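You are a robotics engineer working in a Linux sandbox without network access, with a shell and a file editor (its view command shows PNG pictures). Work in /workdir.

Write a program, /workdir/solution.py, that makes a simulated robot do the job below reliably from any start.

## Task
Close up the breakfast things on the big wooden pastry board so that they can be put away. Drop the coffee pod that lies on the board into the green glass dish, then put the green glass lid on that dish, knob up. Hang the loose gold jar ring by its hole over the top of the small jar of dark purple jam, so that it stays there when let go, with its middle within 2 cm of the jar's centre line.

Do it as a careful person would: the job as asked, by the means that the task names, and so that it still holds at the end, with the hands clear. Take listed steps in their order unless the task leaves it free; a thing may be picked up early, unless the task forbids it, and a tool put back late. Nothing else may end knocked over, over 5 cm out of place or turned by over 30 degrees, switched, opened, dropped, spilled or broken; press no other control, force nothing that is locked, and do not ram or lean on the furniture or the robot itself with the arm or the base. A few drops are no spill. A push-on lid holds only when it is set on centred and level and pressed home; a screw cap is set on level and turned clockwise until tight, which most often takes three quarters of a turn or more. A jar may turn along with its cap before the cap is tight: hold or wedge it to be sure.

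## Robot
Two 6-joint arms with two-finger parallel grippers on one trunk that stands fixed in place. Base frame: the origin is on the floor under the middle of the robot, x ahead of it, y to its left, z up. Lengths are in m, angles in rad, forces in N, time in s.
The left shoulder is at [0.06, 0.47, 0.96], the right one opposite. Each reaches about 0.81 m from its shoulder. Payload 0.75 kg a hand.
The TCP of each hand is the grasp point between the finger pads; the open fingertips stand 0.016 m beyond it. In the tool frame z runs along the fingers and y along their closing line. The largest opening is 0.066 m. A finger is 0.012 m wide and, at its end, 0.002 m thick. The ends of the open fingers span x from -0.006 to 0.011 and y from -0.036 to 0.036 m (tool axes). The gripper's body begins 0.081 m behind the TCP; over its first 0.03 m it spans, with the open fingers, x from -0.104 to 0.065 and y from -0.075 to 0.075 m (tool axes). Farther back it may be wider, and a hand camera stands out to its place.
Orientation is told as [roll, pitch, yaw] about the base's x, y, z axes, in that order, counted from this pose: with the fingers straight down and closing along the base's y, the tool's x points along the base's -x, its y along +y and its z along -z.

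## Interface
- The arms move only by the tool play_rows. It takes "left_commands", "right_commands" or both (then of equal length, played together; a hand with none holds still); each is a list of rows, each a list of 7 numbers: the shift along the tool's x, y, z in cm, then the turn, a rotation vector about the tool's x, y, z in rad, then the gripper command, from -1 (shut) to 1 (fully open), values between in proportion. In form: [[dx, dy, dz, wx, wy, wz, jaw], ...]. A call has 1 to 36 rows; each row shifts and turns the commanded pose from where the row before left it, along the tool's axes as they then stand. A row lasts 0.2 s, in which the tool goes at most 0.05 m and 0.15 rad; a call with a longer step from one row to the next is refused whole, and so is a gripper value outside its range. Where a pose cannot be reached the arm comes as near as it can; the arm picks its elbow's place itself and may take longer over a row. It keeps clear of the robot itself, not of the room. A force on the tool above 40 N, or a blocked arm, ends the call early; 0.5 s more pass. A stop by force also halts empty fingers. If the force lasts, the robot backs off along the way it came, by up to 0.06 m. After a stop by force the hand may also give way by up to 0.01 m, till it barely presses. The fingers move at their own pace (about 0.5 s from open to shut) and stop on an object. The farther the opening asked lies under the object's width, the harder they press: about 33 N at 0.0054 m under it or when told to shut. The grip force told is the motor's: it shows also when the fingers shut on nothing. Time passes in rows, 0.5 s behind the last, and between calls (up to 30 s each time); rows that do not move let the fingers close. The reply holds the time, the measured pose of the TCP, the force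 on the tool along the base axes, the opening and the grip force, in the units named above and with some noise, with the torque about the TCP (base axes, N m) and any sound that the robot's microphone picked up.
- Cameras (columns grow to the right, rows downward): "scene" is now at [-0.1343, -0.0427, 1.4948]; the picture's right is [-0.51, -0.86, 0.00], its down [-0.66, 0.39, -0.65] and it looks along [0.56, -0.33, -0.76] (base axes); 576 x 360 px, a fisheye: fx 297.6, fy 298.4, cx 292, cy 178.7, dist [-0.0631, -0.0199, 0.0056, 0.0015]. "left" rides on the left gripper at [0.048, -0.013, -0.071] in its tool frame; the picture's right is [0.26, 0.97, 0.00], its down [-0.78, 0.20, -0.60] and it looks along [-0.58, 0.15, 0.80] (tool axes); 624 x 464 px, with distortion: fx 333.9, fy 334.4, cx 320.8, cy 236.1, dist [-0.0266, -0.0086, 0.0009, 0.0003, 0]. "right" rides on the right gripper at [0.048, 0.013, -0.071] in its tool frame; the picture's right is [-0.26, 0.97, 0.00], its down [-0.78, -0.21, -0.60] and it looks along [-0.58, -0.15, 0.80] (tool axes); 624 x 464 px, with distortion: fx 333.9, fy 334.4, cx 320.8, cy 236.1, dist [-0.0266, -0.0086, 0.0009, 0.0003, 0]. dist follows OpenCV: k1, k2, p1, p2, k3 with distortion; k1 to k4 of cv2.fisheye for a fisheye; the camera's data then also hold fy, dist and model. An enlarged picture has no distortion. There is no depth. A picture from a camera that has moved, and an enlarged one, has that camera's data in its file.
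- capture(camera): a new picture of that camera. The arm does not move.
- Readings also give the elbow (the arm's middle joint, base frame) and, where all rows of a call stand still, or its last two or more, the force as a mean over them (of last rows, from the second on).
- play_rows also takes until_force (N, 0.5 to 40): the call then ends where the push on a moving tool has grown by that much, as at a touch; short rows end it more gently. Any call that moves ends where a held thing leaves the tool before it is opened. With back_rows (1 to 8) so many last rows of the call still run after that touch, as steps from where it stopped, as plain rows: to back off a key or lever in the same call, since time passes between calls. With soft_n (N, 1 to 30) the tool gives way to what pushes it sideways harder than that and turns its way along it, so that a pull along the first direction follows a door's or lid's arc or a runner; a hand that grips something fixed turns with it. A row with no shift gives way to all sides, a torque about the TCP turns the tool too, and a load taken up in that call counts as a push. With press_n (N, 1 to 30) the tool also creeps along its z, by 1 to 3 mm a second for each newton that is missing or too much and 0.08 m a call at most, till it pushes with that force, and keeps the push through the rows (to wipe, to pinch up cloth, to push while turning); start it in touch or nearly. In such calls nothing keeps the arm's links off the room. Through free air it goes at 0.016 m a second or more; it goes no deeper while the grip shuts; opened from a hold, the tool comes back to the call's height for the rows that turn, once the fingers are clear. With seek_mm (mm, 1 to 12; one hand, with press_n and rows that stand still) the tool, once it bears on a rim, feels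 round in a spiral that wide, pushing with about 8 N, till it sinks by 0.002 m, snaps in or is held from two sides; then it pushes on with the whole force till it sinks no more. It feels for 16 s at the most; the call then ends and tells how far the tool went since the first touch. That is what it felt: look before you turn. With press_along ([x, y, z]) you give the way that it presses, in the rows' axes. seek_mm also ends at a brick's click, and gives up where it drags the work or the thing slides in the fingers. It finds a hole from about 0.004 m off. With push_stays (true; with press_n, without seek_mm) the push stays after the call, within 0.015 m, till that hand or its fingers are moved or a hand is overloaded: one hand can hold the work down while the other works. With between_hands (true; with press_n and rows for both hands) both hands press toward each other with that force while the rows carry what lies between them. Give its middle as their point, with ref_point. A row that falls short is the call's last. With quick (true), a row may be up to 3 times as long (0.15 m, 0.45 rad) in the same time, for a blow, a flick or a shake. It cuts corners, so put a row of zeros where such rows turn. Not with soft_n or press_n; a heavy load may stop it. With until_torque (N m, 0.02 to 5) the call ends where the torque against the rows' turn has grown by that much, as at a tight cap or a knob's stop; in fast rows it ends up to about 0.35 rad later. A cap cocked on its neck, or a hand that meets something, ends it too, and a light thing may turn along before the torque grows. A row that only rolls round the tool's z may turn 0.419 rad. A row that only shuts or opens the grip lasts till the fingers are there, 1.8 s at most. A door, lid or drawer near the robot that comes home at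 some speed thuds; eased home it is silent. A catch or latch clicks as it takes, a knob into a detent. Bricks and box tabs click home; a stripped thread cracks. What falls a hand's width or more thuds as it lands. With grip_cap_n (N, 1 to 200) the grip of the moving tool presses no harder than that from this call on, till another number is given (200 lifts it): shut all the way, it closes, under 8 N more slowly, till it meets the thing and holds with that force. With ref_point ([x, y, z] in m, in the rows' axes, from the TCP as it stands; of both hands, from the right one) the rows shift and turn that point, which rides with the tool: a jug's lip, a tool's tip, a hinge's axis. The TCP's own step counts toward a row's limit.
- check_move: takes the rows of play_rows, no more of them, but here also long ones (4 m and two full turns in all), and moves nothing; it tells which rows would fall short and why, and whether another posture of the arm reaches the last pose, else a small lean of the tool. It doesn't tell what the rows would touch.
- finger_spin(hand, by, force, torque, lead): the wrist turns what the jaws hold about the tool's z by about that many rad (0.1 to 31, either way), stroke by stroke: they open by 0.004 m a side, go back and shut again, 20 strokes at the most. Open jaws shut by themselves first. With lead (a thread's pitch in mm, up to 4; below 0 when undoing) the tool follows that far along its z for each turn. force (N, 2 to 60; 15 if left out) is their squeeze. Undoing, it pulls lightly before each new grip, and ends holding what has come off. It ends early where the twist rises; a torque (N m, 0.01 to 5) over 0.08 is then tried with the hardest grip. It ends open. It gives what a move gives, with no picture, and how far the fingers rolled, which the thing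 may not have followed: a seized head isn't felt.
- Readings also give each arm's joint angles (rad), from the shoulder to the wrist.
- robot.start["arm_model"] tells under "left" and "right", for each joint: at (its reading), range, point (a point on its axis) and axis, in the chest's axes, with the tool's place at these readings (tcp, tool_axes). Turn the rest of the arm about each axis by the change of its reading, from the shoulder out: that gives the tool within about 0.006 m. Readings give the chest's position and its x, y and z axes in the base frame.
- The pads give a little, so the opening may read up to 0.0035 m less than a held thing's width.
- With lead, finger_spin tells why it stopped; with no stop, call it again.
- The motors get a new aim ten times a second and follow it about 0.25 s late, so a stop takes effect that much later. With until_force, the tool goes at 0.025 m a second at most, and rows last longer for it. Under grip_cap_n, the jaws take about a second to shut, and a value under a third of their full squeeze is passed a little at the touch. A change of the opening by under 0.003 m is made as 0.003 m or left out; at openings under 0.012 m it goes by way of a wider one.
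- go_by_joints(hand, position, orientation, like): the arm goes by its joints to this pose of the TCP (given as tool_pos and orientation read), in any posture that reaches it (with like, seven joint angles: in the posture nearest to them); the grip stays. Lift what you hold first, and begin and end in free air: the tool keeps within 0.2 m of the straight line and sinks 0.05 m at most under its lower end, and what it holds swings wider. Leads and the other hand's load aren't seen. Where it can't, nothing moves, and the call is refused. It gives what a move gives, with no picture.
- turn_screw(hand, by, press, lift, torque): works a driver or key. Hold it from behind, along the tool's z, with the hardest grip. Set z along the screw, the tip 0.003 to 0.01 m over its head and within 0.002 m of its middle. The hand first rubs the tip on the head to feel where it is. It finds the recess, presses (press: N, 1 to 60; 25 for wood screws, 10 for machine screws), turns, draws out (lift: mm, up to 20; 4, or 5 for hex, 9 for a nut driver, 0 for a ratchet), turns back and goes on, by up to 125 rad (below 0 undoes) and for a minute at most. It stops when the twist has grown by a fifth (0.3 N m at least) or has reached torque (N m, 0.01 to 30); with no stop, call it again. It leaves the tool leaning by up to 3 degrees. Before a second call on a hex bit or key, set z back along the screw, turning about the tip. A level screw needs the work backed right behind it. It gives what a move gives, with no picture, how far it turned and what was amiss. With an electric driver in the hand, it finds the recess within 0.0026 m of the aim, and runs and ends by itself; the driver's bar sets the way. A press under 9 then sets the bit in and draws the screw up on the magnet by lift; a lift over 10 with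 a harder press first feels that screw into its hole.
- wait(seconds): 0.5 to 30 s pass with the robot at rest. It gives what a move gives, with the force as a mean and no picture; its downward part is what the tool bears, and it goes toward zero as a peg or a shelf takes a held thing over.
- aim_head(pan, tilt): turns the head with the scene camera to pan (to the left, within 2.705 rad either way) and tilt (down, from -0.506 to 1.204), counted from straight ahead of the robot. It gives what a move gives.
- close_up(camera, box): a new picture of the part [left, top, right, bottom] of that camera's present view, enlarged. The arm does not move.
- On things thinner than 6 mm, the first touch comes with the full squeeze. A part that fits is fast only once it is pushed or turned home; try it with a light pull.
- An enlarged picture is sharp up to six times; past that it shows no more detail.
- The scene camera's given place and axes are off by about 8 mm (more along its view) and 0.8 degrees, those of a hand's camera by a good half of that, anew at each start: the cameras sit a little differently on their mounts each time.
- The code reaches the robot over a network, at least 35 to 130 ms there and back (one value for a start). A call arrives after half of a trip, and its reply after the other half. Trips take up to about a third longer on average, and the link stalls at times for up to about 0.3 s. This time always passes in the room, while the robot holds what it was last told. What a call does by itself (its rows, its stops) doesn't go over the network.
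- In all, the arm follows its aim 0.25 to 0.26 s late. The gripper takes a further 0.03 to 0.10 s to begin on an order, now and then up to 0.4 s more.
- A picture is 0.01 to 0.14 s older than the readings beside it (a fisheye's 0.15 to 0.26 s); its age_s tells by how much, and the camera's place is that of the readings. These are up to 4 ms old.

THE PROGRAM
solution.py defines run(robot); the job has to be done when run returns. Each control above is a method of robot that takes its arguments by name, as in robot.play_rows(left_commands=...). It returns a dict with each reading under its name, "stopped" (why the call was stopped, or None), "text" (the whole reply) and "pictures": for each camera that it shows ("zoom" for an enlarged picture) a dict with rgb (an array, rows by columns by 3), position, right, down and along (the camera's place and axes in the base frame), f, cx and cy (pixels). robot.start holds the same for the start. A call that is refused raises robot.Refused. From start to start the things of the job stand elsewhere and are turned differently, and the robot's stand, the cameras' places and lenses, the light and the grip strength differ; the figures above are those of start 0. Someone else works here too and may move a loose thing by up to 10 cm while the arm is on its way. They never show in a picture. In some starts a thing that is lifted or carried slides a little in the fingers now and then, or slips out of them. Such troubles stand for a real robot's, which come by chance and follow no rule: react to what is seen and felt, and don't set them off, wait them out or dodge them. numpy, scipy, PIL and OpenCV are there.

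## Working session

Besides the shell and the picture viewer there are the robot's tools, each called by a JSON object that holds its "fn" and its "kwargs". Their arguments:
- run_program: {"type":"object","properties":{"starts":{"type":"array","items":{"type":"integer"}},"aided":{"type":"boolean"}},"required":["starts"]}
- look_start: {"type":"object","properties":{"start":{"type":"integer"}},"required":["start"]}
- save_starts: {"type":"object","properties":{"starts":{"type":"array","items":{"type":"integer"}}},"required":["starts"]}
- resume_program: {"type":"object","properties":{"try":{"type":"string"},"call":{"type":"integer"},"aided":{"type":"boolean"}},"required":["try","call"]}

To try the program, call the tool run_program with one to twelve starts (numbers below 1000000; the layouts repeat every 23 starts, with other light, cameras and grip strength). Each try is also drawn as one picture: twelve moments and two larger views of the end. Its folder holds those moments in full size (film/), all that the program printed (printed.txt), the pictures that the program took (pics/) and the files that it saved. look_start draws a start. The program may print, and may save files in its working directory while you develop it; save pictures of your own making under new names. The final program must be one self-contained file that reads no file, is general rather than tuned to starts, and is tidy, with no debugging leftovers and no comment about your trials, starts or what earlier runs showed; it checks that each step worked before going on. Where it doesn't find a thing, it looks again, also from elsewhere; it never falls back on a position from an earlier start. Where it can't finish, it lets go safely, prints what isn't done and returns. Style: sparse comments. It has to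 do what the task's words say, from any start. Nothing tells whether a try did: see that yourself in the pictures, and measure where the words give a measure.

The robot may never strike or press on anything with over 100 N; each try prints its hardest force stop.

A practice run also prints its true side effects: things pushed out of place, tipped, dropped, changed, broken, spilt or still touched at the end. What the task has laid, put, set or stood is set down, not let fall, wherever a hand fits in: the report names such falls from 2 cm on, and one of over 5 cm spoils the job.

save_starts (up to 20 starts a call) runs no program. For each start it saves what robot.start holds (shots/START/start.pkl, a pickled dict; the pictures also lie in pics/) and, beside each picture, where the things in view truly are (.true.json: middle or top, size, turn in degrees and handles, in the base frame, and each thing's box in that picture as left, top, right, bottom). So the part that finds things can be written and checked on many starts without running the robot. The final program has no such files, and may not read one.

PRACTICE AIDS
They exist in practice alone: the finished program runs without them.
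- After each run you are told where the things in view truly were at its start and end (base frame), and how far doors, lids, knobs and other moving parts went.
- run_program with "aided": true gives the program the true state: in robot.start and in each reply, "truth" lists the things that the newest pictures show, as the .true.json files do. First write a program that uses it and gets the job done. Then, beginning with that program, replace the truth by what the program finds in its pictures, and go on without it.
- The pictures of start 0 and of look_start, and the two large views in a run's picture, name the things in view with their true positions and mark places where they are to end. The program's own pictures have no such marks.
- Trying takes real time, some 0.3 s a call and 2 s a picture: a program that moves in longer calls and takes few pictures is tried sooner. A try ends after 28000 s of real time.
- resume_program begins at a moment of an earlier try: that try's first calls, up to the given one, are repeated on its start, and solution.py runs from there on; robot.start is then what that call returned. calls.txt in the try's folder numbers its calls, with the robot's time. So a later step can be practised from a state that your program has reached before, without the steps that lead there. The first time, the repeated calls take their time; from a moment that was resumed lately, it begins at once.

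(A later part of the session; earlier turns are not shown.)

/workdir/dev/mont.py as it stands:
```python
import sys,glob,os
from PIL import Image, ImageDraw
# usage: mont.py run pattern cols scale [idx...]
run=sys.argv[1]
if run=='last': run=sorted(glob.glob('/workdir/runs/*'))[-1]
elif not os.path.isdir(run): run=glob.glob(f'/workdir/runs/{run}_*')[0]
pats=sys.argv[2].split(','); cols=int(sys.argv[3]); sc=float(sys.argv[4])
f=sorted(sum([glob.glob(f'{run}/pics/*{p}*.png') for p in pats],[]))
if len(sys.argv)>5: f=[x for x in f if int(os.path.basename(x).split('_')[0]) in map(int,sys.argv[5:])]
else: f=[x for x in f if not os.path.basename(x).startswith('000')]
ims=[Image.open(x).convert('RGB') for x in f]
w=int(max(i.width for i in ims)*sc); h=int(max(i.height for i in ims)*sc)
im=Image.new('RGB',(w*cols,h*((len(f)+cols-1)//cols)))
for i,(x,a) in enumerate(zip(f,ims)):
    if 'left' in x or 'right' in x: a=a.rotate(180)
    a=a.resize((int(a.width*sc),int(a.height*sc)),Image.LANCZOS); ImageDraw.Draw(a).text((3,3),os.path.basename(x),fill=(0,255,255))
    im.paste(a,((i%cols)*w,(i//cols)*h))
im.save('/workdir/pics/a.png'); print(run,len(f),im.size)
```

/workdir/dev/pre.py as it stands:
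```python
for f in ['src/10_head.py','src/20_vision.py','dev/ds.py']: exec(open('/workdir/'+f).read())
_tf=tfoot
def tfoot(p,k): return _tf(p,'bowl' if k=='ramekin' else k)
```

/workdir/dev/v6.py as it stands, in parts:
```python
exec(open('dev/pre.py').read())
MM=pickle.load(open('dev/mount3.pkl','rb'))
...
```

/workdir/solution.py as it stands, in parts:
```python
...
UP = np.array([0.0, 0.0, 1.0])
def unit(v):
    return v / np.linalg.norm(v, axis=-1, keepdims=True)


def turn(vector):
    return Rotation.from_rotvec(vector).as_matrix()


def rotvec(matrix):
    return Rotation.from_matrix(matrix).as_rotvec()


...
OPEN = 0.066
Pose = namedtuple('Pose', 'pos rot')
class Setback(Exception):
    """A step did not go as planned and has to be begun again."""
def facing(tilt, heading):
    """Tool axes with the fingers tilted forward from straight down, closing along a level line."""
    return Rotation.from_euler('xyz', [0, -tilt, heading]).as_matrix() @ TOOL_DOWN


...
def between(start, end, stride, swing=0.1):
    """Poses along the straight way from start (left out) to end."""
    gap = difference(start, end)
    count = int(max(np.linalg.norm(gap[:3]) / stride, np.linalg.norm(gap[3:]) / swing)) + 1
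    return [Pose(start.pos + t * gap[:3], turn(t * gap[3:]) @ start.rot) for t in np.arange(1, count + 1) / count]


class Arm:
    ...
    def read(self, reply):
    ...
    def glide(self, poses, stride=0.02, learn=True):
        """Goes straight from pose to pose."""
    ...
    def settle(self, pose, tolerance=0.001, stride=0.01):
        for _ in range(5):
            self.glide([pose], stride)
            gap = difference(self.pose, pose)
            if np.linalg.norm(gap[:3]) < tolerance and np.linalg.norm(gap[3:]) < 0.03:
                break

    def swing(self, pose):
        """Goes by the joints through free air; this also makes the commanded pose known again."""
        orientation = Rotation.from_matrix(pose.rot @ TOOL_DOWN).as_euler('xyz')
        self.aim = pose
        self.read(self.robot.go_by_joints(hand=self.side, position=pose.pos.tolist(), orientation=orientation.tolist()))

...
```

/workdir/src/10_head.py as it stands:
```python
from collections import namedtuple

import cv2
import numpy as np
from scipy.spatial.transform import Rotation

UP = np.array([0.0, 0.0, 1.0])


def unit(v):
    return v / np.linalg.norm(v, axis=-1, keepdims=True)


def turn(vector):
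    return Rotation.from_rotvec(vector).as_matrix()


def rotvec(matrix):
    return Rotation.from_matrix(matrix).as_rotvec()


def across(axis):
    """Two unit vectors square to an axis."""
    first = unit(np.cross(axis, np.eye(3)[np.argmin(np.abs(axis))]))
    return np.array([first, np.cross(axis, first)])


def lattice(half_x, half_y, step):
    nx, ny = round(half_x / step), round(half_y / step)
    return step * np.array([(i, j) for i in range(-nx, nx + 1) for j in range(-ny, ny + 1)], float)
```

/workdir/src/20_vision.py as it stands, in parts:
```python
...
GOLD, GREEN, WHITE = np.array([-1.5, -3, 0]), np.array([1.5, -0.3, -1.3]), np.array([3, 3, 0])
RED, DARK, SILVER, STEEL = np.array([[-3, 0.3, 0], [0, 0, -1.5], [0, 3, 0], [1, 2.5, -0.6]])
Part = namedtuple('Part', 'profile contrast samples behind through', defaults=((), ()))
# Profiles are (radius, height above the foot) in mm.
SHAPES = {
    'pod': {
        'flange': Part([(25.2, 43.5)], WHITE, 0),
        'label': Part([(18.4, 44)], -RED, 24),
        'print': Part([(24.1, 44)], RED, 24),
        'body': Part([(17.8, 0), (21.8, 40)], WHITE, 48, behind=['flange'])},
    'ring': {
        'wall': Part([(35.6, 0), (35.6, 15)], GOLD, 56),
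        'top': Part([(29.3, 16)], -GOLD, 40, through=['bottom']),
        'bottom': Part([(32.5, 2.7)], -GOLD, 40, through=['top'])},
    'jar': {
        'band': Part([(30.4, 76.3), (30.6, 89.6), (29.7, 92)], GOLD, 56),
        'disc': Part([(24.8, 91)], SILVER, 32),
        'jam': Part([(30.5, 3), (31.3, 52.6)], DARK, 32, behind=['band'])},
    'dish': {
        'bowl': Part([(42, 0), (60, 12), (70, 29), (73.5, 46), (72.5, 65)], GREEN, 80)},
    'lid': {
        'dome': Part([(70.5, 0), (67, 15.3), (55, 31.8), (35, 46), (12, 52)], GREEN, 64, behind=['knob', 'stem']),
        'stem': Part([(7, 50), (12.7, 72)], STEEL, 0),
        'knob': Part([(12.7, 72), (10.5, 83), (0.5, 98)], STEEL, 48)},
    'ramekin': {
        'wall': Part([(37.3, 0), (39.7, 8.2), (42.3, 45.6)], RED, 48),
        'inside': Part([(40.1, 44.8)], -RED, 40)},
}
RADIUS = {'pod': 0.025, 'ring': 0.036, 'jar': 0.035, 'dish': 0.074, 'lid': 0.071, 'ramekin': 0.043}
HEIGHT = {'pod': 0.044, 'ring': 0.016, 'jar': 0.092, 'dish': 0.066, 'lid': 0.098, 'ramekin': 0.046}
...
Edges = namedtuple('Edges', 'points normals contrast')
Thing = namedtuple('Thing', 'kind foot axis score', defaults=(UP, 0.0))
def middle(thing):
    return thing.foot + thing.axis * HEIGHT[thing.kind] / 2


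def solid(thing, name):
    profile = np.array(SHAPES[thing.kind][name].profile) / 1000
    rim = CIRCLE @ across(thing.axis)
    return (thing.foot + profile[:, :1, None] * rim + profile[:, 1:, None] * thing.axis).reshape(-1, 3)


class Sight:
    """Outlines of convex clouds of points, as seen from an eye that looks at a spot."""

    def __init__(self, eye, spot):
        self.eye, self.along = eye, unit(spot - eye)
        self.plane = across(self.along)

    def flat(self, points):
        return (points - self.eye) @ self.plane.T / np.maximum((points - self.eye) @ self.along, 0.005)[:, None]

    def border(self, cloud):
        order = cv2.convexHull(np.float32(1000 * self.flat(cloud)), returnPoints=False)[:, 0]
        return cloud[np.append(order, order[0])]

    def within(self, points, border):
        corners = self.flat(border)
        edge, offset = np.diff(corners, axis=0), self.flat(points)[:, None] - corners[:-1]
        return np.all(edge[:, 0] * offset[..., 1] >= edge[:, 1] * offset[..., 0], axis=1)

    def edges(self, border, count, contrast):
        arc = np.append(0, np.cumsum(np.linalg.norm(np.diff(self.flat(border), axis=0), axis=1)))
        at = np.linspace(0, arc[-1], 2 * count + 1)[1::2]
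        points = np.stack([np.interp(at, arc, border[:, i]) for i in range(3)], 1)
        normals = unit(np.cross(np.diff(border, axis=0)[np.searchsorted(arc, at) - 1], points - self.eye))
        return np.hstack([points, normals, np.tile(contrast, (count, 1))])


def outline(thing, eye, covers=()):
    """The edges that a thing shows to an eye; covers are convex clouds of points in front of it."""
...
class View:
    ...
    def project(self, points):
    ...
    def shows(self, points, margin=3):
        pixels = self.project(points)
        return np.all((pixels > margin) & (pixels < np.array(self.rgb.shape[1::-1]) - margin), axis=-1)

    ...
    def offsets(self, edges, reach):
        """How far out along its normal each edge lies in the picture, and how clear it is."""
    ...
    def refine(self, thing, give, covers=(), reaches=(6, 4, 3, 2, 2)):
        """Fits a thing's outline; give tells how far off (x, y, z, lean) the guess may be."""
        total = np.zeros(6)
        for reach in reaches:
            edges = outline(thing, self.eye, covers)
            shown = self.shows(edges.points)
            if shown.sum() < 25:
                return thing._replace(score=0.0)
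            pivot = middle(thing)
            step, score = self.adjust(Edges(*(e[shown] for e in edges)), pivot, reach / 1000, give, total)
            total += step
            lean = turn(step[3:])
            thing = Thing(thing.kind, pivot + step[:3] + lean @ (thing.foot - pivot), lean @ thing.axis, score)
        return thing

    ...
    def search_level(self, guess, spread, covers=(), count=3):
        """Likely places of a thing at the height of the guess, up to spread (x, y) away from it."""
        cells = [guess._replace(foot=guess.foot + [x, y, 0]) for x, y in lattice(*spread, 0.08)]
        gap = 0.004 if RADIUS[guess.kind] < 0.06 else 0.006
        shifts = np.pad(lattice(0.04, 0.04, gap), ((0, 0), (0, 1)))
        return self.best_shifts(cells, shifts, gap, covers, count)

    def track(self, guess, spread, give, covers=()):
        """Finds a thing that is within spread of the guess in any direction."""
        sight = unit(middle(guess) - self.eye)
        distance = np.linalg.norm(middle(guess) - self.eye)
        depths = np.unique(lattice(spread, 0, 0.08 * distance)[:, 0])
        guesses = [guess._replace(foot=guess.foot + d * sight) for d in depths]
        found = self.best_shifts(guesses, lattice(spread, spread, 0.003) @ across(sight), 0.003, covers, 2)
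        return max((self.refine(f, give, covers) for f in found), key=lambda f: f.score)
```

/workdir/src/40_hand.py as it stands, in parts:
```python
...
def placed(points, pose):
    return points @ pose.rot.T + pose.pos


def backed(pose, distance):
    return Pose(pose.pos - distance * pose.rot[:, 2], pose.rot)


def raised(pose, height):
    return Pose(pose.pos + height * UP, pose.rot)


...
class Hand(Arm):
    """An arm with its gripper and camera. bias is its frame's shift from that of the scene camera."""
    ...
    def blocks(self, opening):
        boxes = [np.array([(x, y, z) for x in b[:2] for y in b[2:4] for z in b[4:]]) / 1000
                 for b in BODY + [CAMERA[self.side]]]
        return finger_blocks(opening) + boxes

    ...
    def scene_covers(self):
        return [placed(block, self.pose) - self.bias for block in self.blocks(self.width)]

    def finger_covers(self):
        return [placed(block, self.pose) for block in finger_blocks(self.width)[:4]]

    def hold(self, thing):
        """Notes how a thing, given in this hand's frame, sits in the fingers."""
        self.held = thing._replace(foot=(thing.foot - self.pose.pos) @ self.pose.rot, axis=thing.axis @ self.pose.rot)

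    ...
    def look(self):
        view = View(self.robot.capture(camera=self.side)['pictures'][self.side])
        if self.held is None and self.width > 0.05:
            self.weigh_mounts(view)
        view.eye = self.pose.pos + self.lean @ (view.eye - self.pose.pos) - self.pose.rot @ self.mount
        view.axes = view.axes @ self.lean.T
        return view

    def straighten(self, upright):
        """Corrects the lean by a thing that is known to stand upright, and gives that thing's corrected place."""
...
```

```bash
cd /workdir; python3 - <<'EOF'
s=open('src/20_vision.py').read()
old=s[s.index("SHAPES = {"):s.index("RADIUS =")]
new='''SHAPES = {
    'dish': {
        'bowl': Part([(41.8, 0), (58.6, 13.9), (68.4, 29.7), (74.3, 45.9), (72.3, 65.7)], GREEN, 80)},
    'lid': {
        'dome': Part([(70.5, 0), (67.1, 15.5), (54.4, 31.9), (34.6, 45.3), (12, 52)], GREEN, 64, ['knob', 'stem']),
        'stem': Part([(7, 50), (13.2, 71.7)], STEEL, 0),
        'knob': Part([(13.2, 71.7), (10.8, 82.2), (0.2, 98)], STEEL, 48)},
    'pod': {
        'flange': Part([(25.2, 43.5)], WHITE, 0),
        'label': Part([(18.4, 44.3)], -RED, 24),
        'print': Part([(24.1, 43.7)], RED, 24),
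        'body': Part([(18.2, 0), (21.8, 40)], WHITE, 48, behind=['flange'])},
    'jar': {
        'band': Part([(30.5, 76.3), (30.6, 89.3), (29.6, 92)], GOLD, 56),
        'disc': Part([(24.8, 90.9)], SILVER, 32),
        'jam': Part([(29, 1.4), (31.1, 52.3)], DARK, 32, behind=['band'])},
    'ring': {
        'wall': Part([(35.6, 0), (35.6, 15)], GOLD, 56),
        'top': Part([(28.9, 16)], -GOLD, 40, through=['bottom']),
        'bottom': Part([(33.8, 1.6)], -GOLD, 40, through=['top'])},
    'ramekin': {
        'wall': Part([(36.6, 0), (42.5, 45.2)], RED, 48),
        'inside': Part([(40.1, 44.6)], -RED, 40)},
}
'''
s=s.replace(old,new)
s=s.replace('''def solid(thing, name):''','''def shifted(thing, shift):
    return thing._replace(foot=thing.foot + shift)


def centred(kind, centre, axis):
    return Thing(kind, centre - axis * HEIGHT[kind] / 2, axis)


def solid(thing, name):''')
s=s.replace('''class Sight:''','''def solids(thing):
    return [solid(thing, name) for name in SHAPES[thing.kind]]


class Sight:''')
s=s.replace("guess._replace(foot=guess.foot + [x, y, 0])","shifted(guess, [x, y, 0])").replace("guess._replace(foot=guess.foot + d * sight)","shifted(guess, d * sight)")
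s=s.replace("            pivot = middle(thing)\n","            pivot, reach = middle(thing), max(reach, 4 * (thing.kind == 'dish'))\n")
open('src/20_vision.py','w').write(s)
EOF
cat > src/50_board.py <<'EOF'
WORKSPACE = np.array([0.52, 0.0, 0.93])
HEAD_AIMS = [(0.0, 0.75), (0.3, 0.6), (-0.3, 0.9)]
SURE = {'dish': 0.3, 'lid': 0.35, 'pod': 0.45, 'jar': 0.45, 'ring': 0.45, 'ramekin': 0.35}

# What the gripper keeps clear of: tubes (inner radius, outer radius, top) in mm.
TUBES = {
    'dish': [(62, 74, 66), (50, 74, 30), (-99, 74, 10)],
    'lid': [(-99, 71, 16), (-99, 66, 32), (-99, 53, 45), (-99, 33, 53), (-99, 14, 98)],
    'pod': [(-99, 25, 46)],
    'jar': [(-99, 35, 72), (-99, 31, 92)],
    'ring': [(29, 36, 16)],
    'ramekin': [(-99, 43, 46)],
}


def apart(a, b):
    return np.linalg.norm((middle(a) - middle(b))[:2])


class Board:
    """What the scene camera knows of the things, in its own frame."""

    def __init__(self, robot):
        self.robot = robot
        self.things = {}
        self.level = WORKSPACE[2]
        self.wide = None

    def aim(self, pan, tilt):
        self.robot.aim_head(pan=pan, tilt=tilt)
        self.robot.wait(seconds=0.5)
        self.wide = View(self.robot.capture(camera='scene')['pictures']['scene'])

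    def zoom(self, spot, radius):
        size = np.array(self.wide.rgb.shape[1::-1])
        side = int(np.clip(2 * radius * self.wide.focal[0] / np.linalg.norm(spot - self.wide.eye), 96, size.min()))
        corner = np.clip(self.wide.project(spot) - side / 2, 0, size - side).astype(int).tolist()
        reply = self.robot.close_up(camera='scene', box=corner + [c + side for c in corner])
        return View(reply['pictures']['zoom'])

    def candidates(self, view, guess, spread):
        """Likely places of a thing, best first, leaving out those where another thing is known to be."""
        others = [t for t in self.things.values() if t.kind != guess.kind]
        found = [view.refine(c, (0.02, 0.02, 0.01, 0.005)) for c in view.search_level(guess, spread, count=5)]
        free = [f for f in found if all(apart(f, t) > 0.7 * (RADIUS[f.kind] + RADIUS[t.kind]) for t in others)]
        return sorted(free, key=lambda f: -f.score)

    def survey(self):
        """Finds the things on the board, and its height from their sizes in the pictures."""
        views = {}
        overview = self.zoom(WORKSPACE, 0.4)
        for kind in SHAPES:
            if kind in self.things:
                continue
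            for guess in self.candidates(overview, Thing(kind, WORKSPACE), (0.24, 0.4))[:2]:
                views[kind] = self.zoom(middle(guess), 0.1)
                thing = views[kind].track(guess, 0.01, (0.03, 0.03, 0.03, 0.005))
                if thing.score > SURE[kind]:
                    self.things[kind] = thing
                    break
        heights = [t.foot[2] for t in self.things.values() if t.kind != 'dish']
        self.level = np.median(heights or [self.level])
        for kind in views.keys() & self.things.keys():
            self.things[kind] = self.grounded(views[kind], self.things[kind])

    def grounded(self, view, thing, height=0.0, covers=()):
        """Fits an upright thing whose foot is at a known height above the board."""
        ray = thing.foot - view.eye
        thing = shifted(thing, ray * (self.level + height - thing.foot[2]) / ray[2])
        return view.refine(thing._replace(axis=UP), (0.02, 0.02, 0.0002, 0.005), covers, (4, 3, 2, 2))

    def find(self, kind):
        """Looks for an upright thing where it was, then all over the board."""
        known = self.things.get(kind)
        if known is not None:
            thing = self.grounded(self.zoom(middle(known), 0.1), known)
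            if thing.score > SURE[kind]:
                self.things[kind] = thing
                return thing
        overview = self.zoom(WORKSPACE, 0.4)
        for guess in self.candidates(overview, Thing(kind, np.append(WORKSPACE[:2], self.level)), (0.24, 0.4))[:2]:
            thing = self.grounded(self.zoom(middle(guess), 0.1), guess)
            if thing.score > SURE[kind]:
                self.things[kind] = thing
                return thing
        return None

    def gaps(self, points, without=()):
        """The least distance of the points from the board and from each thing."""
        gaps = {'board': points[:, 2].min() - self.level}
        for kind, thing in self.things.items():
            if kind not in without:
                inner, outer, top = np.array(TUBES[kind]).T[..., None] / 1000
                radial = np.hypot(*(points[:, :2] - middle(thing)[:2]).T)
                beside = np.maximum(radial - outer, inner - radial)
                above = points[:, 2] - middle(thing)[2] + HEIGHT[kind] / 2 - top
                corner = (beside > 0) & (above > 0)
                gaps[kind] = np.where(corner, np.hypot(beside, above), np.maximum(beside, above)).min()
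        return gaps


EOF
cat > src/60_job.py <<'EOF'
REACH = 0.575
TILTS = np.radians(np.arange(25, 71, 5))
SWERVES = np.arange(-8, 9) * 0.12

# Where the TCP goes (height above the foot, to the side), the opening, the grip force and the widths of a good hold.
Grip = namedtuple('Grip', 'height aside opening force widths')
GRIPS = {
    'pod': Grip(0.034, 0.0, OPEN, 12, (0.034, 0.056)),
    'lid': Grip(0.074, 0.0, OPEN, 200, (0.016, 0.030)),
    'ring': Grip(0.021, 0.032, 0.028, 20, (0.0008, 0.010)),
}
COCK = np.radians(15)


def cheapest(options, extra):
    """The option with the least sum of its own cost and the extra cost, which is dear to work out."""
    best, choice = np.inf, None
    for cost, option in sorted(options, key=lambda o: o[0]):
        if cost >= best:
            break
        total = cost + extra(option)
        if total < best:
            best, choice = total, option
    return choice


def crowding(gap, least, ample):
    return np.inf if gap < least else 6 * max(0, (ample - gap) / (ample - least)) ** 2


def stances(hand, spot):
    """Tool axes from which a hand can work at a spot, each with its tilt and a cost for turning aside."""
    straight = np.arctan2(*(spot - hand.shoulder)[1::-1])
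    return [(tilt, 1.5 * swerve ** 2, facing(tilt, straight + swerve)) for tilt in TILTS for swerve in SWERVES]


def strain(hand, pose):
    """Cost of a pose near the end of the arm's reach or with a nearly straight wrist."""
    wrist = hand.wrist(pose)
    distance = np.linalg.norm(wrist)
    if not 0.25 < distance <= REACH:
        return np.inf
    forearm = turn(unit(np.cross(UP, wrist)) * np.arccos(distance / 0.606)) @ wrist / distance
    bend = np.arccos(forearm @ pose.rot[:, 2])
    return max(0, (distance - 0.545) / 0.025) ** 2 + 30 * max(0, 0.45 - bend) ** 2


def within_reach(hand, pose):
    wrist = hand.wrist(pose)
    excess = np.hypot(*wrist[:2]) - np.sqrt(max(REACH ** 2 - wrist[2] ** 2, 0))
    return Pose(pose.pos - max(excess, 0) * unit(wrist * [1, 1, 0]), pose.rot)


def moved(pose, shift):
    return Pose(pose.pos + shift, pose.rot)


def bringing(hand, centre, rot):
    """The pose that puts the middle of the hand's load at a spot."""
    return Pose(centre - rot @ middle(hand.held), rot)


class Job:
    def __init__(self, robot):
        self.robot = robot
        self.board = Board(robot)
        self.hands = [Hand(robot, 'left'), Hand(robot, 'right')]

    def prepare(self):
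        for hand in self.hands:
            hand.swing(hand.home)
            hand.grip(OPEN)
            hand.look()
        for pan, tilt in HEAD_AIMS:
            self.board.aim(pan, tilt)
            self.board.survey()
            if len(self.board.things) == len(SHAPES):
                break

    def need(self, kind):
        thing = self.board.find(kind)
        if thing is None:
            raise Setback(f'the {kind} was not found')
        return thing

    def travel(self, hand, goal):
        """Goes up, across and down, as low as is clear of the things."""
        cloud = np.vstack([hand.cloud(hand.width)] + (solids(hand.held) if hand.held else []))
        start = hand.pose
        for height in np.arange(min(start.pos[2], goal.pos[2]), 1.25, 0.01):
            ends = [within_reach(hand, raised(p, max(0, height - p.pos[2]))) for p in (start, goal)]
            if all(min(self.board.gaps(placed(cloud, p) - hand.bias).values()) > 0.015
                   for p in between(*ends, 0.015)):
                break
        hand.glide(ends, 0.025)
        hand.settle(goal, 0.003)

    def go_home(self, hand):
        self.travel(hand, hand.home)
        hand.swing(hand.home)
        hand.grip(OPEN)

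    def grasp_pose(self, thing, rot, side):
        grip = GRIPS[thing.kind]
        return Pose(middle(thing) + (grip.height - HEIGHT[thing.kind] / 2) * UP + side * grip.aside * rot[:, 1], rot)

    def choose_grasp(self, thing, goal, lean):
        """The hand, tool axes and side for taking a thing that is to reach a goal with the tool tilted on by lean."""
        grip, options = GRIPS[thing.kind], []
        for hand in self.hands:
            for side in (1, -1) if grip.aside else (1,):
                onward = {}
                for tilt, cost, rot in stances(hand, goal.foot):
                    there = self.grasp_pose(goal, rot, side)
                    onward[tilt] = min(onward.get(tilt, np.inf), cost + strain(hand, there))
                for tilt, cost, rot in stances(hand, thing.foot):
                    cost += strain(hand, raised(self.grasp_pose(thing, rot, side), 0.015)) + 8 * (tilt - 0.6) ** 2
                    cost += min(c + 60 * (t - tilt - lean) ** 2 for t, c in onward.items())
                    options.append((cost + (side * hand.shoulder[1] < 0 < grip.aside), (hand, rot, side)))

        def closeness(option):
            hand, rot, side = option
            pose, cloud = self.grasp_pose(thing, rot, side), hand.cloud(grip.opening)
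            gaps = self.board.gaps(np.vstack([placed(cloud, backed(pose, d)) for d in (0, 0.02, 0.045, 0.075)]))
            own = min(gaps.pop('board'), gaps.pop(thing.kind))
            return crowding(own, 0.0, 0.004) + crowding(min(gaps.values(), default=1), 0.002, 0.018)

        choice = cheapest(options, closeness)
        if choice is None:
            raise Setback(f'there is no room to take the {thing.kind}')
        return choice

    def sight(self, hand, guess, spread):
        """Finds a thing with the hand's camera and updates the hand's frame by it."""
        thing = hand.look().track(guess, spread, (0.015, 0.015, 0.015, 0.04 if spread > 0.02 else 0.01), hand.finger_covers())
        if thing.score < SURE[guess.kind] - 0.1:
            raise Setback(f'the {guess.kind} is not where it was')
        if guess.axis[2] > 0.99:
            thing = hand.straighten(thing)
        hand.bias = middle(thing) - middle(self.board.things[thing.kind])
        return thing

    def pick(self, thing, goal, lean=0.0):
        grip = GRIPS[thing.kind]
        hand, rot, side = self.choose_grasp(thing, goal, lean)
        thing = shifted(thing, hand.bias)
        self.travel(hand, backed(self.grasp_pose(thing, rot, side), 0.075))
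        thing = self.sight(hand, thing, 0.03)
        hand.grip(grip.opening)
        for distance in (0.04, 0.015):
            hand.settle(backed(self.grasp_pose(thing, rot, side), distance), 0.002)
            thing = self.sight(hand, thing, 0.009)
        hand.settle(self.grasp_pose(thing, rot, side))
        hand.grip(0.0, grip_cap_n=grip.force)
        if not grip.widths[0] <= hand.width <= grip.widths[1]:
            raise Setback(f'the fingers missed the {thing.kind}')
        hand.hold(thing)
        del self.board.things[thing.kind]
        return hand

    def check_hold(self, hand):
        """Makes sure that the load is still in the fingers, and notes how it sits there."""
        load = hand.load()
        low, high = GRIPS[load.kind].widths
        seen = hand.look().track(load, 0.009, (0.005, 0.005, 0.005, 0.1), hand.finger_covers())
        if not low <= hand.width <= high:
            raise Setback(f'the {load.kind} slipped out of the fingers')
        if seen.score > SURE[load.kind] - 0.1:
            hand.hold(seen)

    def spot_load(self, hand):
        """Ties the hand's frame to the scene camera's by the load."""
        guess = shifted(hand.load(), -hand.bias)
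        seen = self.board.zoom(middle(guess), 0.1).track(guess, 0.015, (0.005, 0.005, 0.005, 0.05), hand.scene_covers())
        if seen.score > SURE[guess.kind] - 0.1:
            hand.bias = middle(hand.load()) - middle(seen)
        return seen

    def choose_delivery(self, hand, spots, lean, hover, opening, onto):
        """The spot and tool axes for setting the load down; spots come with a cost each."""
        options = []
        for _, cost, rot in stances(hand, spots[0][1]):
            back = unit(rot[:, 2] * [-1, -1, 0])
            cost += 60 * np.sum((rot @ hand.held.axis - UP * np.cos(lean) - back * np.sin(lean)) ** 2)
            for price, spot in spots:
                pose = bringing(hand, spot(back) if callable(spot) else spot, rot)
                options.append((cost + price + strain(hand, raised(pose, hover)), pose))
        cloud = hand.cloud(opening)

        def closeness(pose):
            gaps = self.board.gaps(np.vstack([placed(cloud, raised(pose, d)) for d in (0, hover / 2)]), onto)
            load, eye = hand.load(raised(pose, hover)), self.board.wide.eye
            covers = [placed(block, raised(pose, hover)) for block in hand.blocks(hand.width)]
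            hidden = 1 - len(outline(load, eye, covers).points) / len(outline(load, eye).points)
            return crowding(min(gaps.values()), 0.004, 0.012) + 10 * hidden ** 2

        pose = cheapest(options, closeness)
        if pose is None:
            raise Setback(f'there is no room to set the {hand.held.kind} down')
        return pose

EOF
cat > dev/dbg.py <<'EOF'
np.set_printoptions(precision=1,suppress=True,linewidth=200)
NAMES={'pod':'coffee pod','ring':'jar ring','jar':'preserve jar','dish':'candy dish','lid':'candy dish lid'}
TR={}; REC=[]
class Spy:
    def __init__(s,r): s._r=r; s.start=r.start; s.Refused=r.Refused
    def __getattr__(s,n):
        f=getattr(s._r,n)
        def g(**kw):
            r=f(**kw)
            for t in r.get('truth') or []: TR[t['name']]=t
            if r.get('stopped'): print('  !!',n,r['text'][:300])
            return r
        return g
def tr(k):
    t=TR.get(NAMES.get(k)); return None if t is None else np.array(t['centre'])
def desc(t): return f"{t.kind} mid={middle(t)*1000} ax={t.axis[:2]*57.3} sc={t.score:.2f}"+('' if tr(t.kind) is None else f" err={(middle(t)-tr(t.kind))*1000} ttilt={TR[NAMES[t.kind]]['tilt']}")
def ang(R): return np.array([np.arccos(-R[2,2]),np.arctan2(R[1,2],R[0,2])])*57.3
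_track=View.track
def track(self,guess,spread,give,covers=()):
    t=_track(self,guess,spread,give,covers)
    REC.append(dict(rgb=self.rgb,pic={k:v for k,v in self.__dict__.items() if k not in('layers','rgb')},guess=tuple(guess),found=tuple(t),covers=list(covers),spread=spread,give=give,truth=TR.get(NAMES.get(t.kind))))
    if VERB: print('   ',len(REC)-1,'hand ' if self.dist is not None else 'scene',desc(t),'d',(middle(t)-middle(guess))*1000)
    return t
View.track=track; VERB=True
def dump():
    import pickle; pickle.dump(REC,open('rec.pkl','wb'))
EOF
cat > dev/t_r1.py <<'EOF'
def run(robot):
    global VERB
    robot=Spy(robot); job=Job(robot); B=job.board; VERB=False
    job.prepare(); VERB=True
    for t in B.things.values(): print(desc(t))
    ring,jar=B.things['ring'],B.things['jar']
    try:
        hand=job.pick(ring,Thing('ring',jar.foot+0.1*UP),COCK); print('picked',hand.side,ang(hand.pose.rot),hand.width,hand.bias*1000,rotvec(hand.lean)*57.3)
        hand.glide([raised(hand.pose,0.03)],0.01); job.check_hold(hand); print('held',middle(hand.held)*1000,hand.held.axis*57.3)
        P=Pose(np.array([0.36,0.15,1.2]),facing(0.8,-0.3)); job.travel(hand,P); job.spot_load(hand)
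        for R in [turn([0,0,0.5])@turn([2.2,0,0])@facing(0.9,0),turn([1.3,0,0])@facing(1.2,-0.5)]:
            hand.swing(Pose(P.pos,R)); B.zoom(middle(hand.load())-hand.bias,0.05); hand.look()
    finally: dump()
EOF
cat > mk.sh <<'EOF'
#!/bin/sh
cd /workdir; if [ -n "$1" ]; then cat src/*.py dev/dbg.py dev/$1.py > solution.py; else cat src/*.py > solution.py; fi; python3 -c "import ast;ast.parse(open('solution.py').read())"
EOF
chmod +x mk.sh; ./mk.sh t_r1
```

```text
(no output)
```

{"fn": "run_program", "kwargs": {"starts": [9], "aided": true}}

```text
start 9: the program crashed; ended at 27 s after 32 calls; force stops 0; side effects: jar band is still touched; picture: runs/018_start9/film.png
truly, at the start (base frame, m): coffee pod middle [0.475, 0.185, 0.956], turned 0.0 degrees; candy dish middle [0.495, -0.035, 0.967], turned 0.0 degrees; candy dish lid middle [0.495, -0.185, 0.983], turned 0.0 degrees; jar ring middle [0.477, 0.09, 0.942], turned 0.0 degrees; preserve jar middle [0.57, 0.08, 0.98], turned 0.0 degrees; ramekin middle [0.565, 0.195, 0.957], turned 0.0 degrees
truly, at the end (base frame, m): coffee pod middle [0.475, 0.185, 0.956], turned 0.0 degrees; candy dish middle [0.495, -0.035, 0.967], turned 0.0 degrees; candy dish lid middle [0.495, -0.185, 0.983], turned 0.0 degrees; jar ring middle [0.37, 0.174, 1.191], turned 26.0 degrees; preserve jar middle [0.57, 0.08, 0.98], turned 0.0 degrees; ramekin middle [0.565, 0.195, 0.957], turned 0.0 degrees
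truly, parts that move: island top drawer slides from 0 (shut) to 410 (open) mm: 0 at the start, 0 to 0 on the way, 0 at the end
dish mid=[495.6 -35.7 957.9] ax=[-0.1  0. ] sc=0.83 err=[ 0.6 -0.7 -9.1] ttilt=0
lid mid=[ 495.6 -188.   973.9] ax=[ 0. -0.] sc=0.65 err=[ 0.6 -3.  -9.1] ttilt=0
pod mid=[476.1 185.8 946.9] ax=[0.1 0. ] sc=0.80 err=[ 1.1  0.8 -9.1] ttilt=0
jar mid=[570.6  79.5 970.9] ax=[0.1 0. ] sc=0.71 err=[ 0.6 -0.5 -9.1] ttilt=0
ring mid=[474.8  90.1 932.9] ax=[0.1 0.1] sc=0.80 err=[-2.2  0.1 -9.1] ttilt=0
ramekin mid=[564.8 194.8 947.9] ax=[0.1 0.1] sc=0.61
    6 hand  ring mid=[478.5  96.7 939.8] ax=[ 1.4 -0.5] sc=0.87 err=[ 1.5  6.7 -2.2] ttilt=0 d [3.7 6.7 6.9]
    7 hand  ring mid=[480.1  96.6 941.6] ax=[0. 0.] sc=0.88 err=[ 3.1  6.6 -0.4] ttilt=0 d [0.1 0.4 0.2]
    8 hand  ring mid=[481.3  97.4 941.6] ax=[-0.1 -0.1] sc=0.87 err=[ 4.3  7.4 -0.4] ttilt=0 d [1.2 0.8 0. ]
picked left [ 40.1 -42.7] 0.0016 [6.5 7.3 8.7] [-0.5 -1.4  0. ]
    9 hand  ring mid=[482.5  96.7 973.3] ax=[-0.2 -0.9] sc=0.88 err=[ 4.5  7.7 -0.7] ttilt=1 d [ 0.9 -0.9 -0. ]
held [ 8.3 32.  10.6] [-37.3  -1.  -43.5]
    10 scene ring mid=[ 352.3  187.1 1165.7] ax=[-5.1  0.5] sc=0.00 err=[-17.7  13.1 -25.3] ttilt=8 d [-12.   14.4 -10. ]
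Traceback (most recent call last):
  File "solution.py", line 816, in run
    hand.swing(Pose(P.pos,R)); B.zoom(middle(hand.load())-hand.bias,0.05); hand.look()
    ~~~~~~~~~~^^^^^^^^^^^^^^^
  File "solution.py", line 382, in swing
    self.read(self.robot.go_by_joints(hand=self.side, position=pose.pos.tolist(), orientation=orientation.tolist()))
              ~~~~~~~~~~~~~~~~~~~~~~~^^^^^^^^^^^^^^^^^^^^^^^^^^^^^^^^^^^^^^^^^^^^^^^^^^^^^^^^^^^^^^^^^^^^^^^^^^^^^^
  File "solution.py", line 787, in g
    r=f(**kw)
Refused: it found no way there; nothing moved
```

```bash
cd /workdir; cat > dev/t_r1.py <<'EOF'
def run(robot):
    global VERB
    robot=Spy(robot); job=Job(robot); B=job.board; VERB=False
    job.prepare()
    ring,jar=B.things['ring'],B.things['jar']
    try:
        hand=job.pick(ring,Thing('ring',jar.foot+0.1*UP),0); print('picked',hand.side,ang(hand.pose.rot),hand.width,hand.bias*1000,rotvec(hand.lean)*57.3); VERB=True
        hand.glide([raised(hand.pose,0.03)],0.01); job.check_hold(hand)
        P=Pose(np.array([0.42,0.15,1.15]),facing(0.8,-0.5)); job.travel(hand,P); job.spot_load(hand)
        for a in (1.2,2.4,0):
            hand.glide([Pose(P.pos,P.rot@turn([0,0,a]))]); B.zoom(middle(hand.load())-hand.bias,0.05)
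        top=jar.foot+0.092*UP
        pose=job.choose_delivery(hand,[(0,top+0.008*UP)],0,0.04,0.02,['jar']); print('place',ang(pose.rot))
        job.travel(hand,moved(raised(pose,0.04),hand.bias)); job.check_hold(hand); s=job.spot_load(hand)
        rot=turn(np.cross(s.axis,UP))@pose.rot
        hand.settle(bringing(hand,top+0.03*UP+hand.bias,rot)); job.spot_load(hand)
        def st(tag): robot.capture(camera='scene'); print(tag,'ring-jar',(tr('ring')-tr('jar'))*1000,'tilt',TR['jar ring']['tilt'],'hand',(middle(hand.load())-hand.bias-top)*1000)
        st('hover'); off=(tr('ring')-tr('jar')-(middle(hand.load())-hand.bias-top)-[0,0,0.046]); print('off',off*1000)
        hand.settle(bringing(hand,top+0.013*UP+hand.bias-off,rot),0.0007); st('13')
        for h in (0.008,0.004,0,-0.005,-0.012):
            hand.glide([bringing(hand,top+h*UP+hand.bias-off,rot)],0.002,learn=False); st(h)
        hand.look(); B.zoom(top,0.05)
        hand.grip(0.02); st('open'); hand.glide([raised(hand.pose,0.04)],0.005); st('up'); hand.look(); B.zoom(top,0.05)
    finally: dump()
EOF
./mk.sh t_r1; wc -l src/*.py
```

```text
   32 src/10_head.py
  219 src/20_vision.py
  137 src/30_arm.py
   88 src/40_hand.py
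  101 src/50_board.py
  201 src/60_job.py
  778 total
```

{"fn": "run_program", "kwargs": {"starts": [6], "aided": true}}

```text
start 6: the program crashed; ended at 19 s after 21 calls; force stops 1, the hardest at 40 N; side effects: preserve is still touched; picture: runs/019_start6/film.png
truly, at the start (base frame, m): coffee pod middle [0.389, 0.235, 0.956], turned 0.0 degrees; candy dish middle [0.409, 0.015, 0.967], turned 0.0 degrees; candy dish lid middle [0.409, -0.135, 0.983], turned 0.0 degrees; jar ring middle [0.391, 0.14, 0.942], turned 0.0 degrees; preserve jar middle [0.484, 0.13, 0.98], turned 0.0 degrees; ramekin middle [0.479, 0.245, 0.957], turned 0.0 degrees
truly, at the end (base frame, m): coffee pod middle [0.389, 0.235, 0.956], turned 0.0 degrees; candy dish middle [0.409, 0.015, 0.967], turned 0.0 degrees; candy dish lid middle [0.409, -0.135, 0.983], turned 0.0 degrees; jar ring middle [0.391, 0.14, 0.942], turned 0.0 degrees; preserve jar middle [0.497, 0.107, 0.98], turned -22.0 degrees; ramekin middle [0.479, 0.245, 0.957], turned 0.0 degrees; pastry board middle [0.729, 0.052, 0.922], turned -1.0 degrees; island top drawer middle [0.63, 0.071, 0.744], slid to 0.0 (shut 0.0, open 0.41)
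truly, parts that move: island top drawer slides from 0 (shut) to 410 (open) mm: 0 at the start, 0 to 0 on the way, 0 at the end
  !! play_rows time: 18.9
left_tool_pos: [0.5378, 0.157, 1.0253]
left_orientation: [-0.03, -0.733, -0.487]
left_force: [-2.4, 1.1, -1.5]
left_torque: [-0.1, -0.32, 0.0]
left_gripper_width: 0.066
left_finger_force: 0.0
left_joint angles: [0.595, 0.291, 0.0, 1.468, -0.07, 0.653, 0.134]
left_elbow: [0.179, 0.3899, 1.
Traceback (most recent call last):
  File "solution.py", line 811, in run
    hand=job.pick(ring,Thing('ring',jar.foot+0.1*UP),0); print('picked',hand.side,ang(hand.pose.rot),hand.width,hand.bias*1000,rotvec(hand.lean)*57.3); VERB=True
  File "solution.py", line 724, in pick
    self.travel(hand, backed(self.grasp_pose(thing, rot, side), 0.075))
    ~~~~~~~~~~~^^^^^^^^^^^^^^^^^^^^^^^^^^^^^^^^^^^^^^^^^^^^^^^^^^^^^^^^
  File "solution.py", line 673, in travel
    hand.settle(goal, 0.003)
    ~~~~~~~~~~~^^^^^^^^^^^^^
  File "solution.py", line 373, in settle
    self.glide([pose], stride)
    ~~~~~~~~~~^^^^^^^^^^^^^^^^
  File "solution.py", line 366, in glide
    self.play(aims + aims[-1:])
    ~~~~~~~~~^^^^^^^^^^^^^^^^^^
  File "solution.py", line 345, in play
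    self.read(self.robot.play_rows(**{self.side + '_commands': rows[first:first + 36]}, **options))
    ~~~~~~~~~^^^^^^^^^^^^^^^^^^^^^^^^^^^^^^^^^^^^^^^^^^^^^^^^^^^^^^^^^^^^^^^^^^^^^^^^^^^^^^^^^^^^^^
  File "solution.py", line 306, in read
    raise Setback(f'the {self.side} arm was stopped: {reply["stopped"]}')
<run_path>.Setback: the left arm was stopped: stopped in row 3 (left hand): the force on the tool passed its limit at 40 N (the readings are from after the stop); the commanded pose is now the measured one
```

View /workdir/runs/019_start6/film.png

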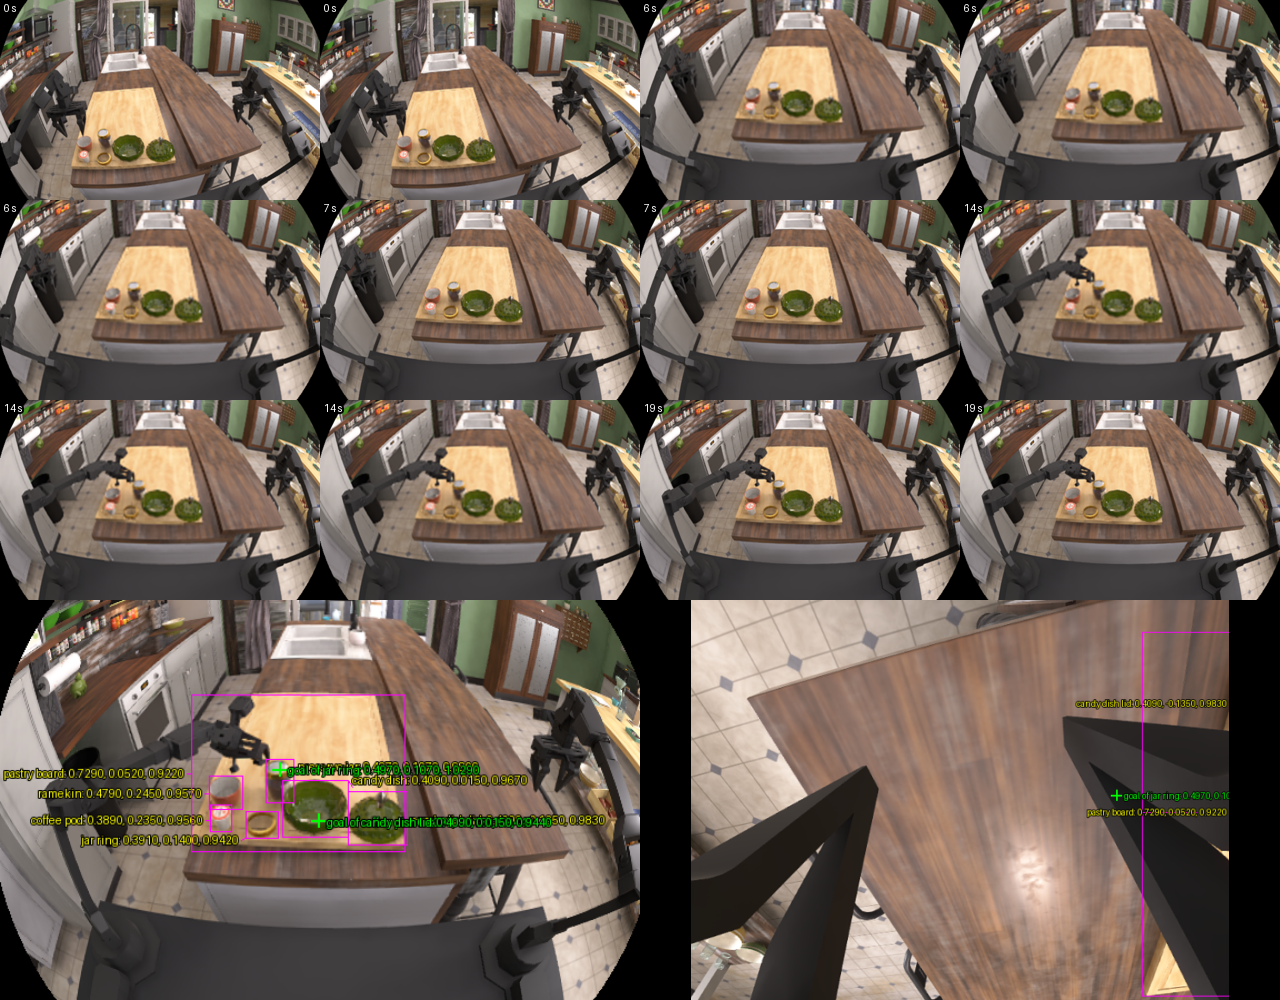

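```bash
cd /workdir; ls runs/019_start6/pics; python3 dev/mont.py last zoom 4 0.5
```

```text
000_left.json
000_left.png
000_right.json
000_right.png
000_scene.json
000_scene.png
003_left.json
003_left.png
006_right.json
006_right.png
010_scene.json
010_scene.png
011_zoom.json
011_zoom.png
012_zoom.json
012_zoom.png
013_zoom.json
013_zoom.png
014_zoom.json
014_zoom.png
015_zoom.json
015_zoom.png
016_zoom.json
016_zoom.png
017_zoom.json
017_zoom.png
/workdir/runs/019_start6 7 (1152, 576)
```

View /workdir/pics/a.png

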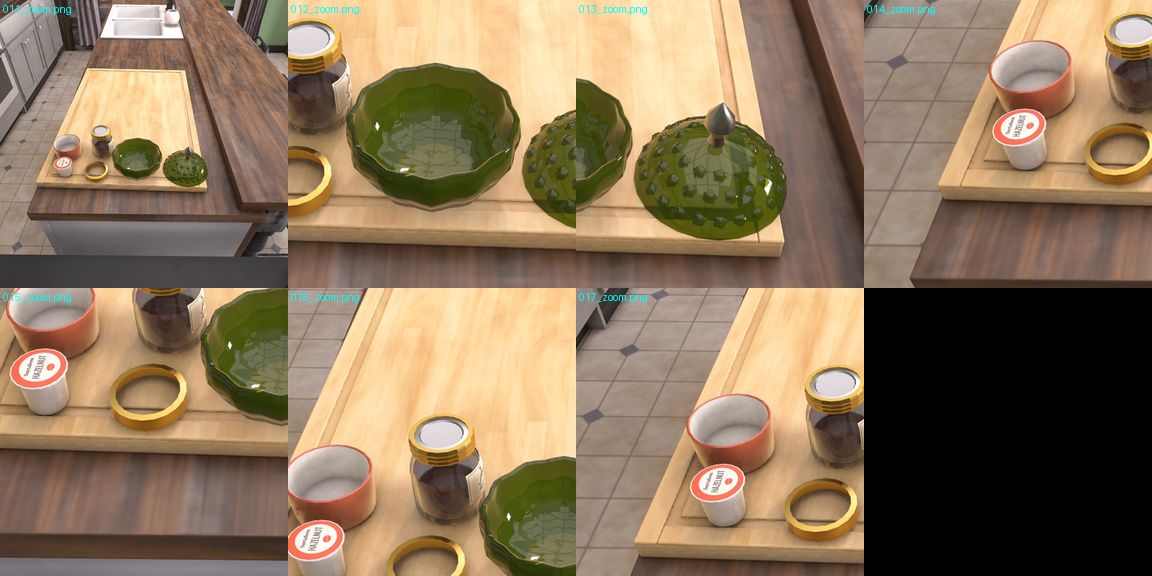

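```bash
cd /workdir; cat > dev/v7.py <<'EOF'
exec(open('dev/pre.py').read())
def parts(v,t):
    S=Sight(v.eye,middle(t)); B={n:S.border(solid(t,n)) for n in SHAPES[t.kind]}; o=[]
    for n,p in SHAPES[t.kind].items():
        if not p.samples: continue
        e=S.edges(B[n],p.samples,p.contrast)
        for q in p.behind: e=e[~S.within(e[:,:3],B[q])]
        for q in p.through: e=e[S.within(e[:,:3],B[q])]
        E=Edges(*np.split(e,3,1)); off,cl=v.offsets(E,0.002); o.append(np.mean(cl/(1+(off/0.0012)**2)))
    return np.array(o)
R={}
for i in range(12):
    D=load(i)
    for tag in ('zl','zr'):
        p=D[tag]; v=View(p['pic']); c=tfoot(p,'ring')+[0.04,0.03,0] if tag=='zl' else tfoot(p,'dish')+[0,-0.05,0]
        for k in SHAPES:
            for g in v.search_level(Thing(k,c),(0.08,0.08),count=4):
                for give in (0.03,0.003):
                    t=v.refine(g,(0.03,0.03,give,0.005))
                    if v.shows(outline(t,v.eye).points).mean()<0.9: continue
                    d=np.linalg.norm(np.cross(unit(t.foot-v.eye),tfoot(p,k)-t.foot))
                    if 0.025<d<0.035: continue
                    R.setdefault((k,give,d<0.03),[]).append((t.score,t.foot[2]-0.934,*parts(v,t)))
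for k in SHAPES:
  for give in (0.03,0.003):
    T=np.array(R[k,give,True]); F=np.array(R.get((k,give,False),T*0)); j=np.argsort(-F[:,0])[:2]
    print(k,give,'true',len(T),np.sort(T[:,0])[[0,1,len(T)//2]].round(2),np.median(T,0)[2:].round(2),'false',F[j].round(2).tolist())
EOF
python3 dev/v7.py
```

```text
dish 0.03 true 12 [0.74 0.75 0.8 ] [0.56] false [[0.41, 0.01, 0.3], [0.35, 0.01, 0.24]]
dish 0.003 true 11 [0.75 0.76 0.8 ] [0.58] false [[0.4, 0.0, 0.28], [0.35, 0.0, 0.24]]
lid 0.03 true 12 [0.53 0.57 0.64] [0.71 0.49] false [[0.24, 0.0, 0.32, 0.15], [0.24, -0.01, 0.09, 0.4]]
lid 0.003 true 12 [0.46 0.5  0.59] [0.67 0.49] false [[0.25, -0.0, 0.11, 0.4], [0.24, 0.0, 0.32, 0.14]]
pod 0.03 true 15 [0.25 0.33 0.8 ] [0.84 0.93 0.64] false [[0.31, -0.01, 0.08, 0.22, 0.6], [0.27, -0.03, 0.06, 0.16, 0.55]]
pod 0.003 true 15 [0.25 0.3  0.79] [0.86 0.87 0.64] false [[0.31, -0.0, 0.06, 0.19, 0.63], [0.26, 0.0, 0.05, 0.07, 0.59]]
jar 0.03 true 12 [0.7  0.71 0.72] [0.82 0.89 0.27] false [[0.62, -0.0, 0.81, 0.54, 0.05], [0.57, -0.02, 0.76, 0.51, 0.03]]
jar 0.003 true 12 [0.67 0.67 0.72] [0.8  0.88 0.28] false [[0.62, -0.0, 0.8, 0.54, 0.05], [0.57, 0.0, 0.8, 0.55, 0.05]]
ring 0.03 true 12 [0.74 0.76 0.79] [0.81 0.66 0.94] false [[0.44, -0.02, 0.45, 0.49, 0.3], [0.41, -0.02, 0.4, 0.46, 0.35]]
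ring 0.003 true 12 [0.71 0.74 0.78] [0.79 0.62 0.93] false [[0.4, 0.0, 0.45, 0.39, 0.21], [0.39, -0.0, 0.39, 0.46, 0.32]]
ramekin 0.03 true 12 [0.56 0.61 0.63] [0.45 0.85] false [[0.17, 0.0, 0.09, 0.27], [0.15, -0.0, 0.07, 0.25]]
ramekin 0.003 true 12 [0.53 0.57 0.62] [0.44 0.83] false [[0.17, 0.0, 0.09, 0.27], [0.15, 0.0, 0.07, 0.25]]
```

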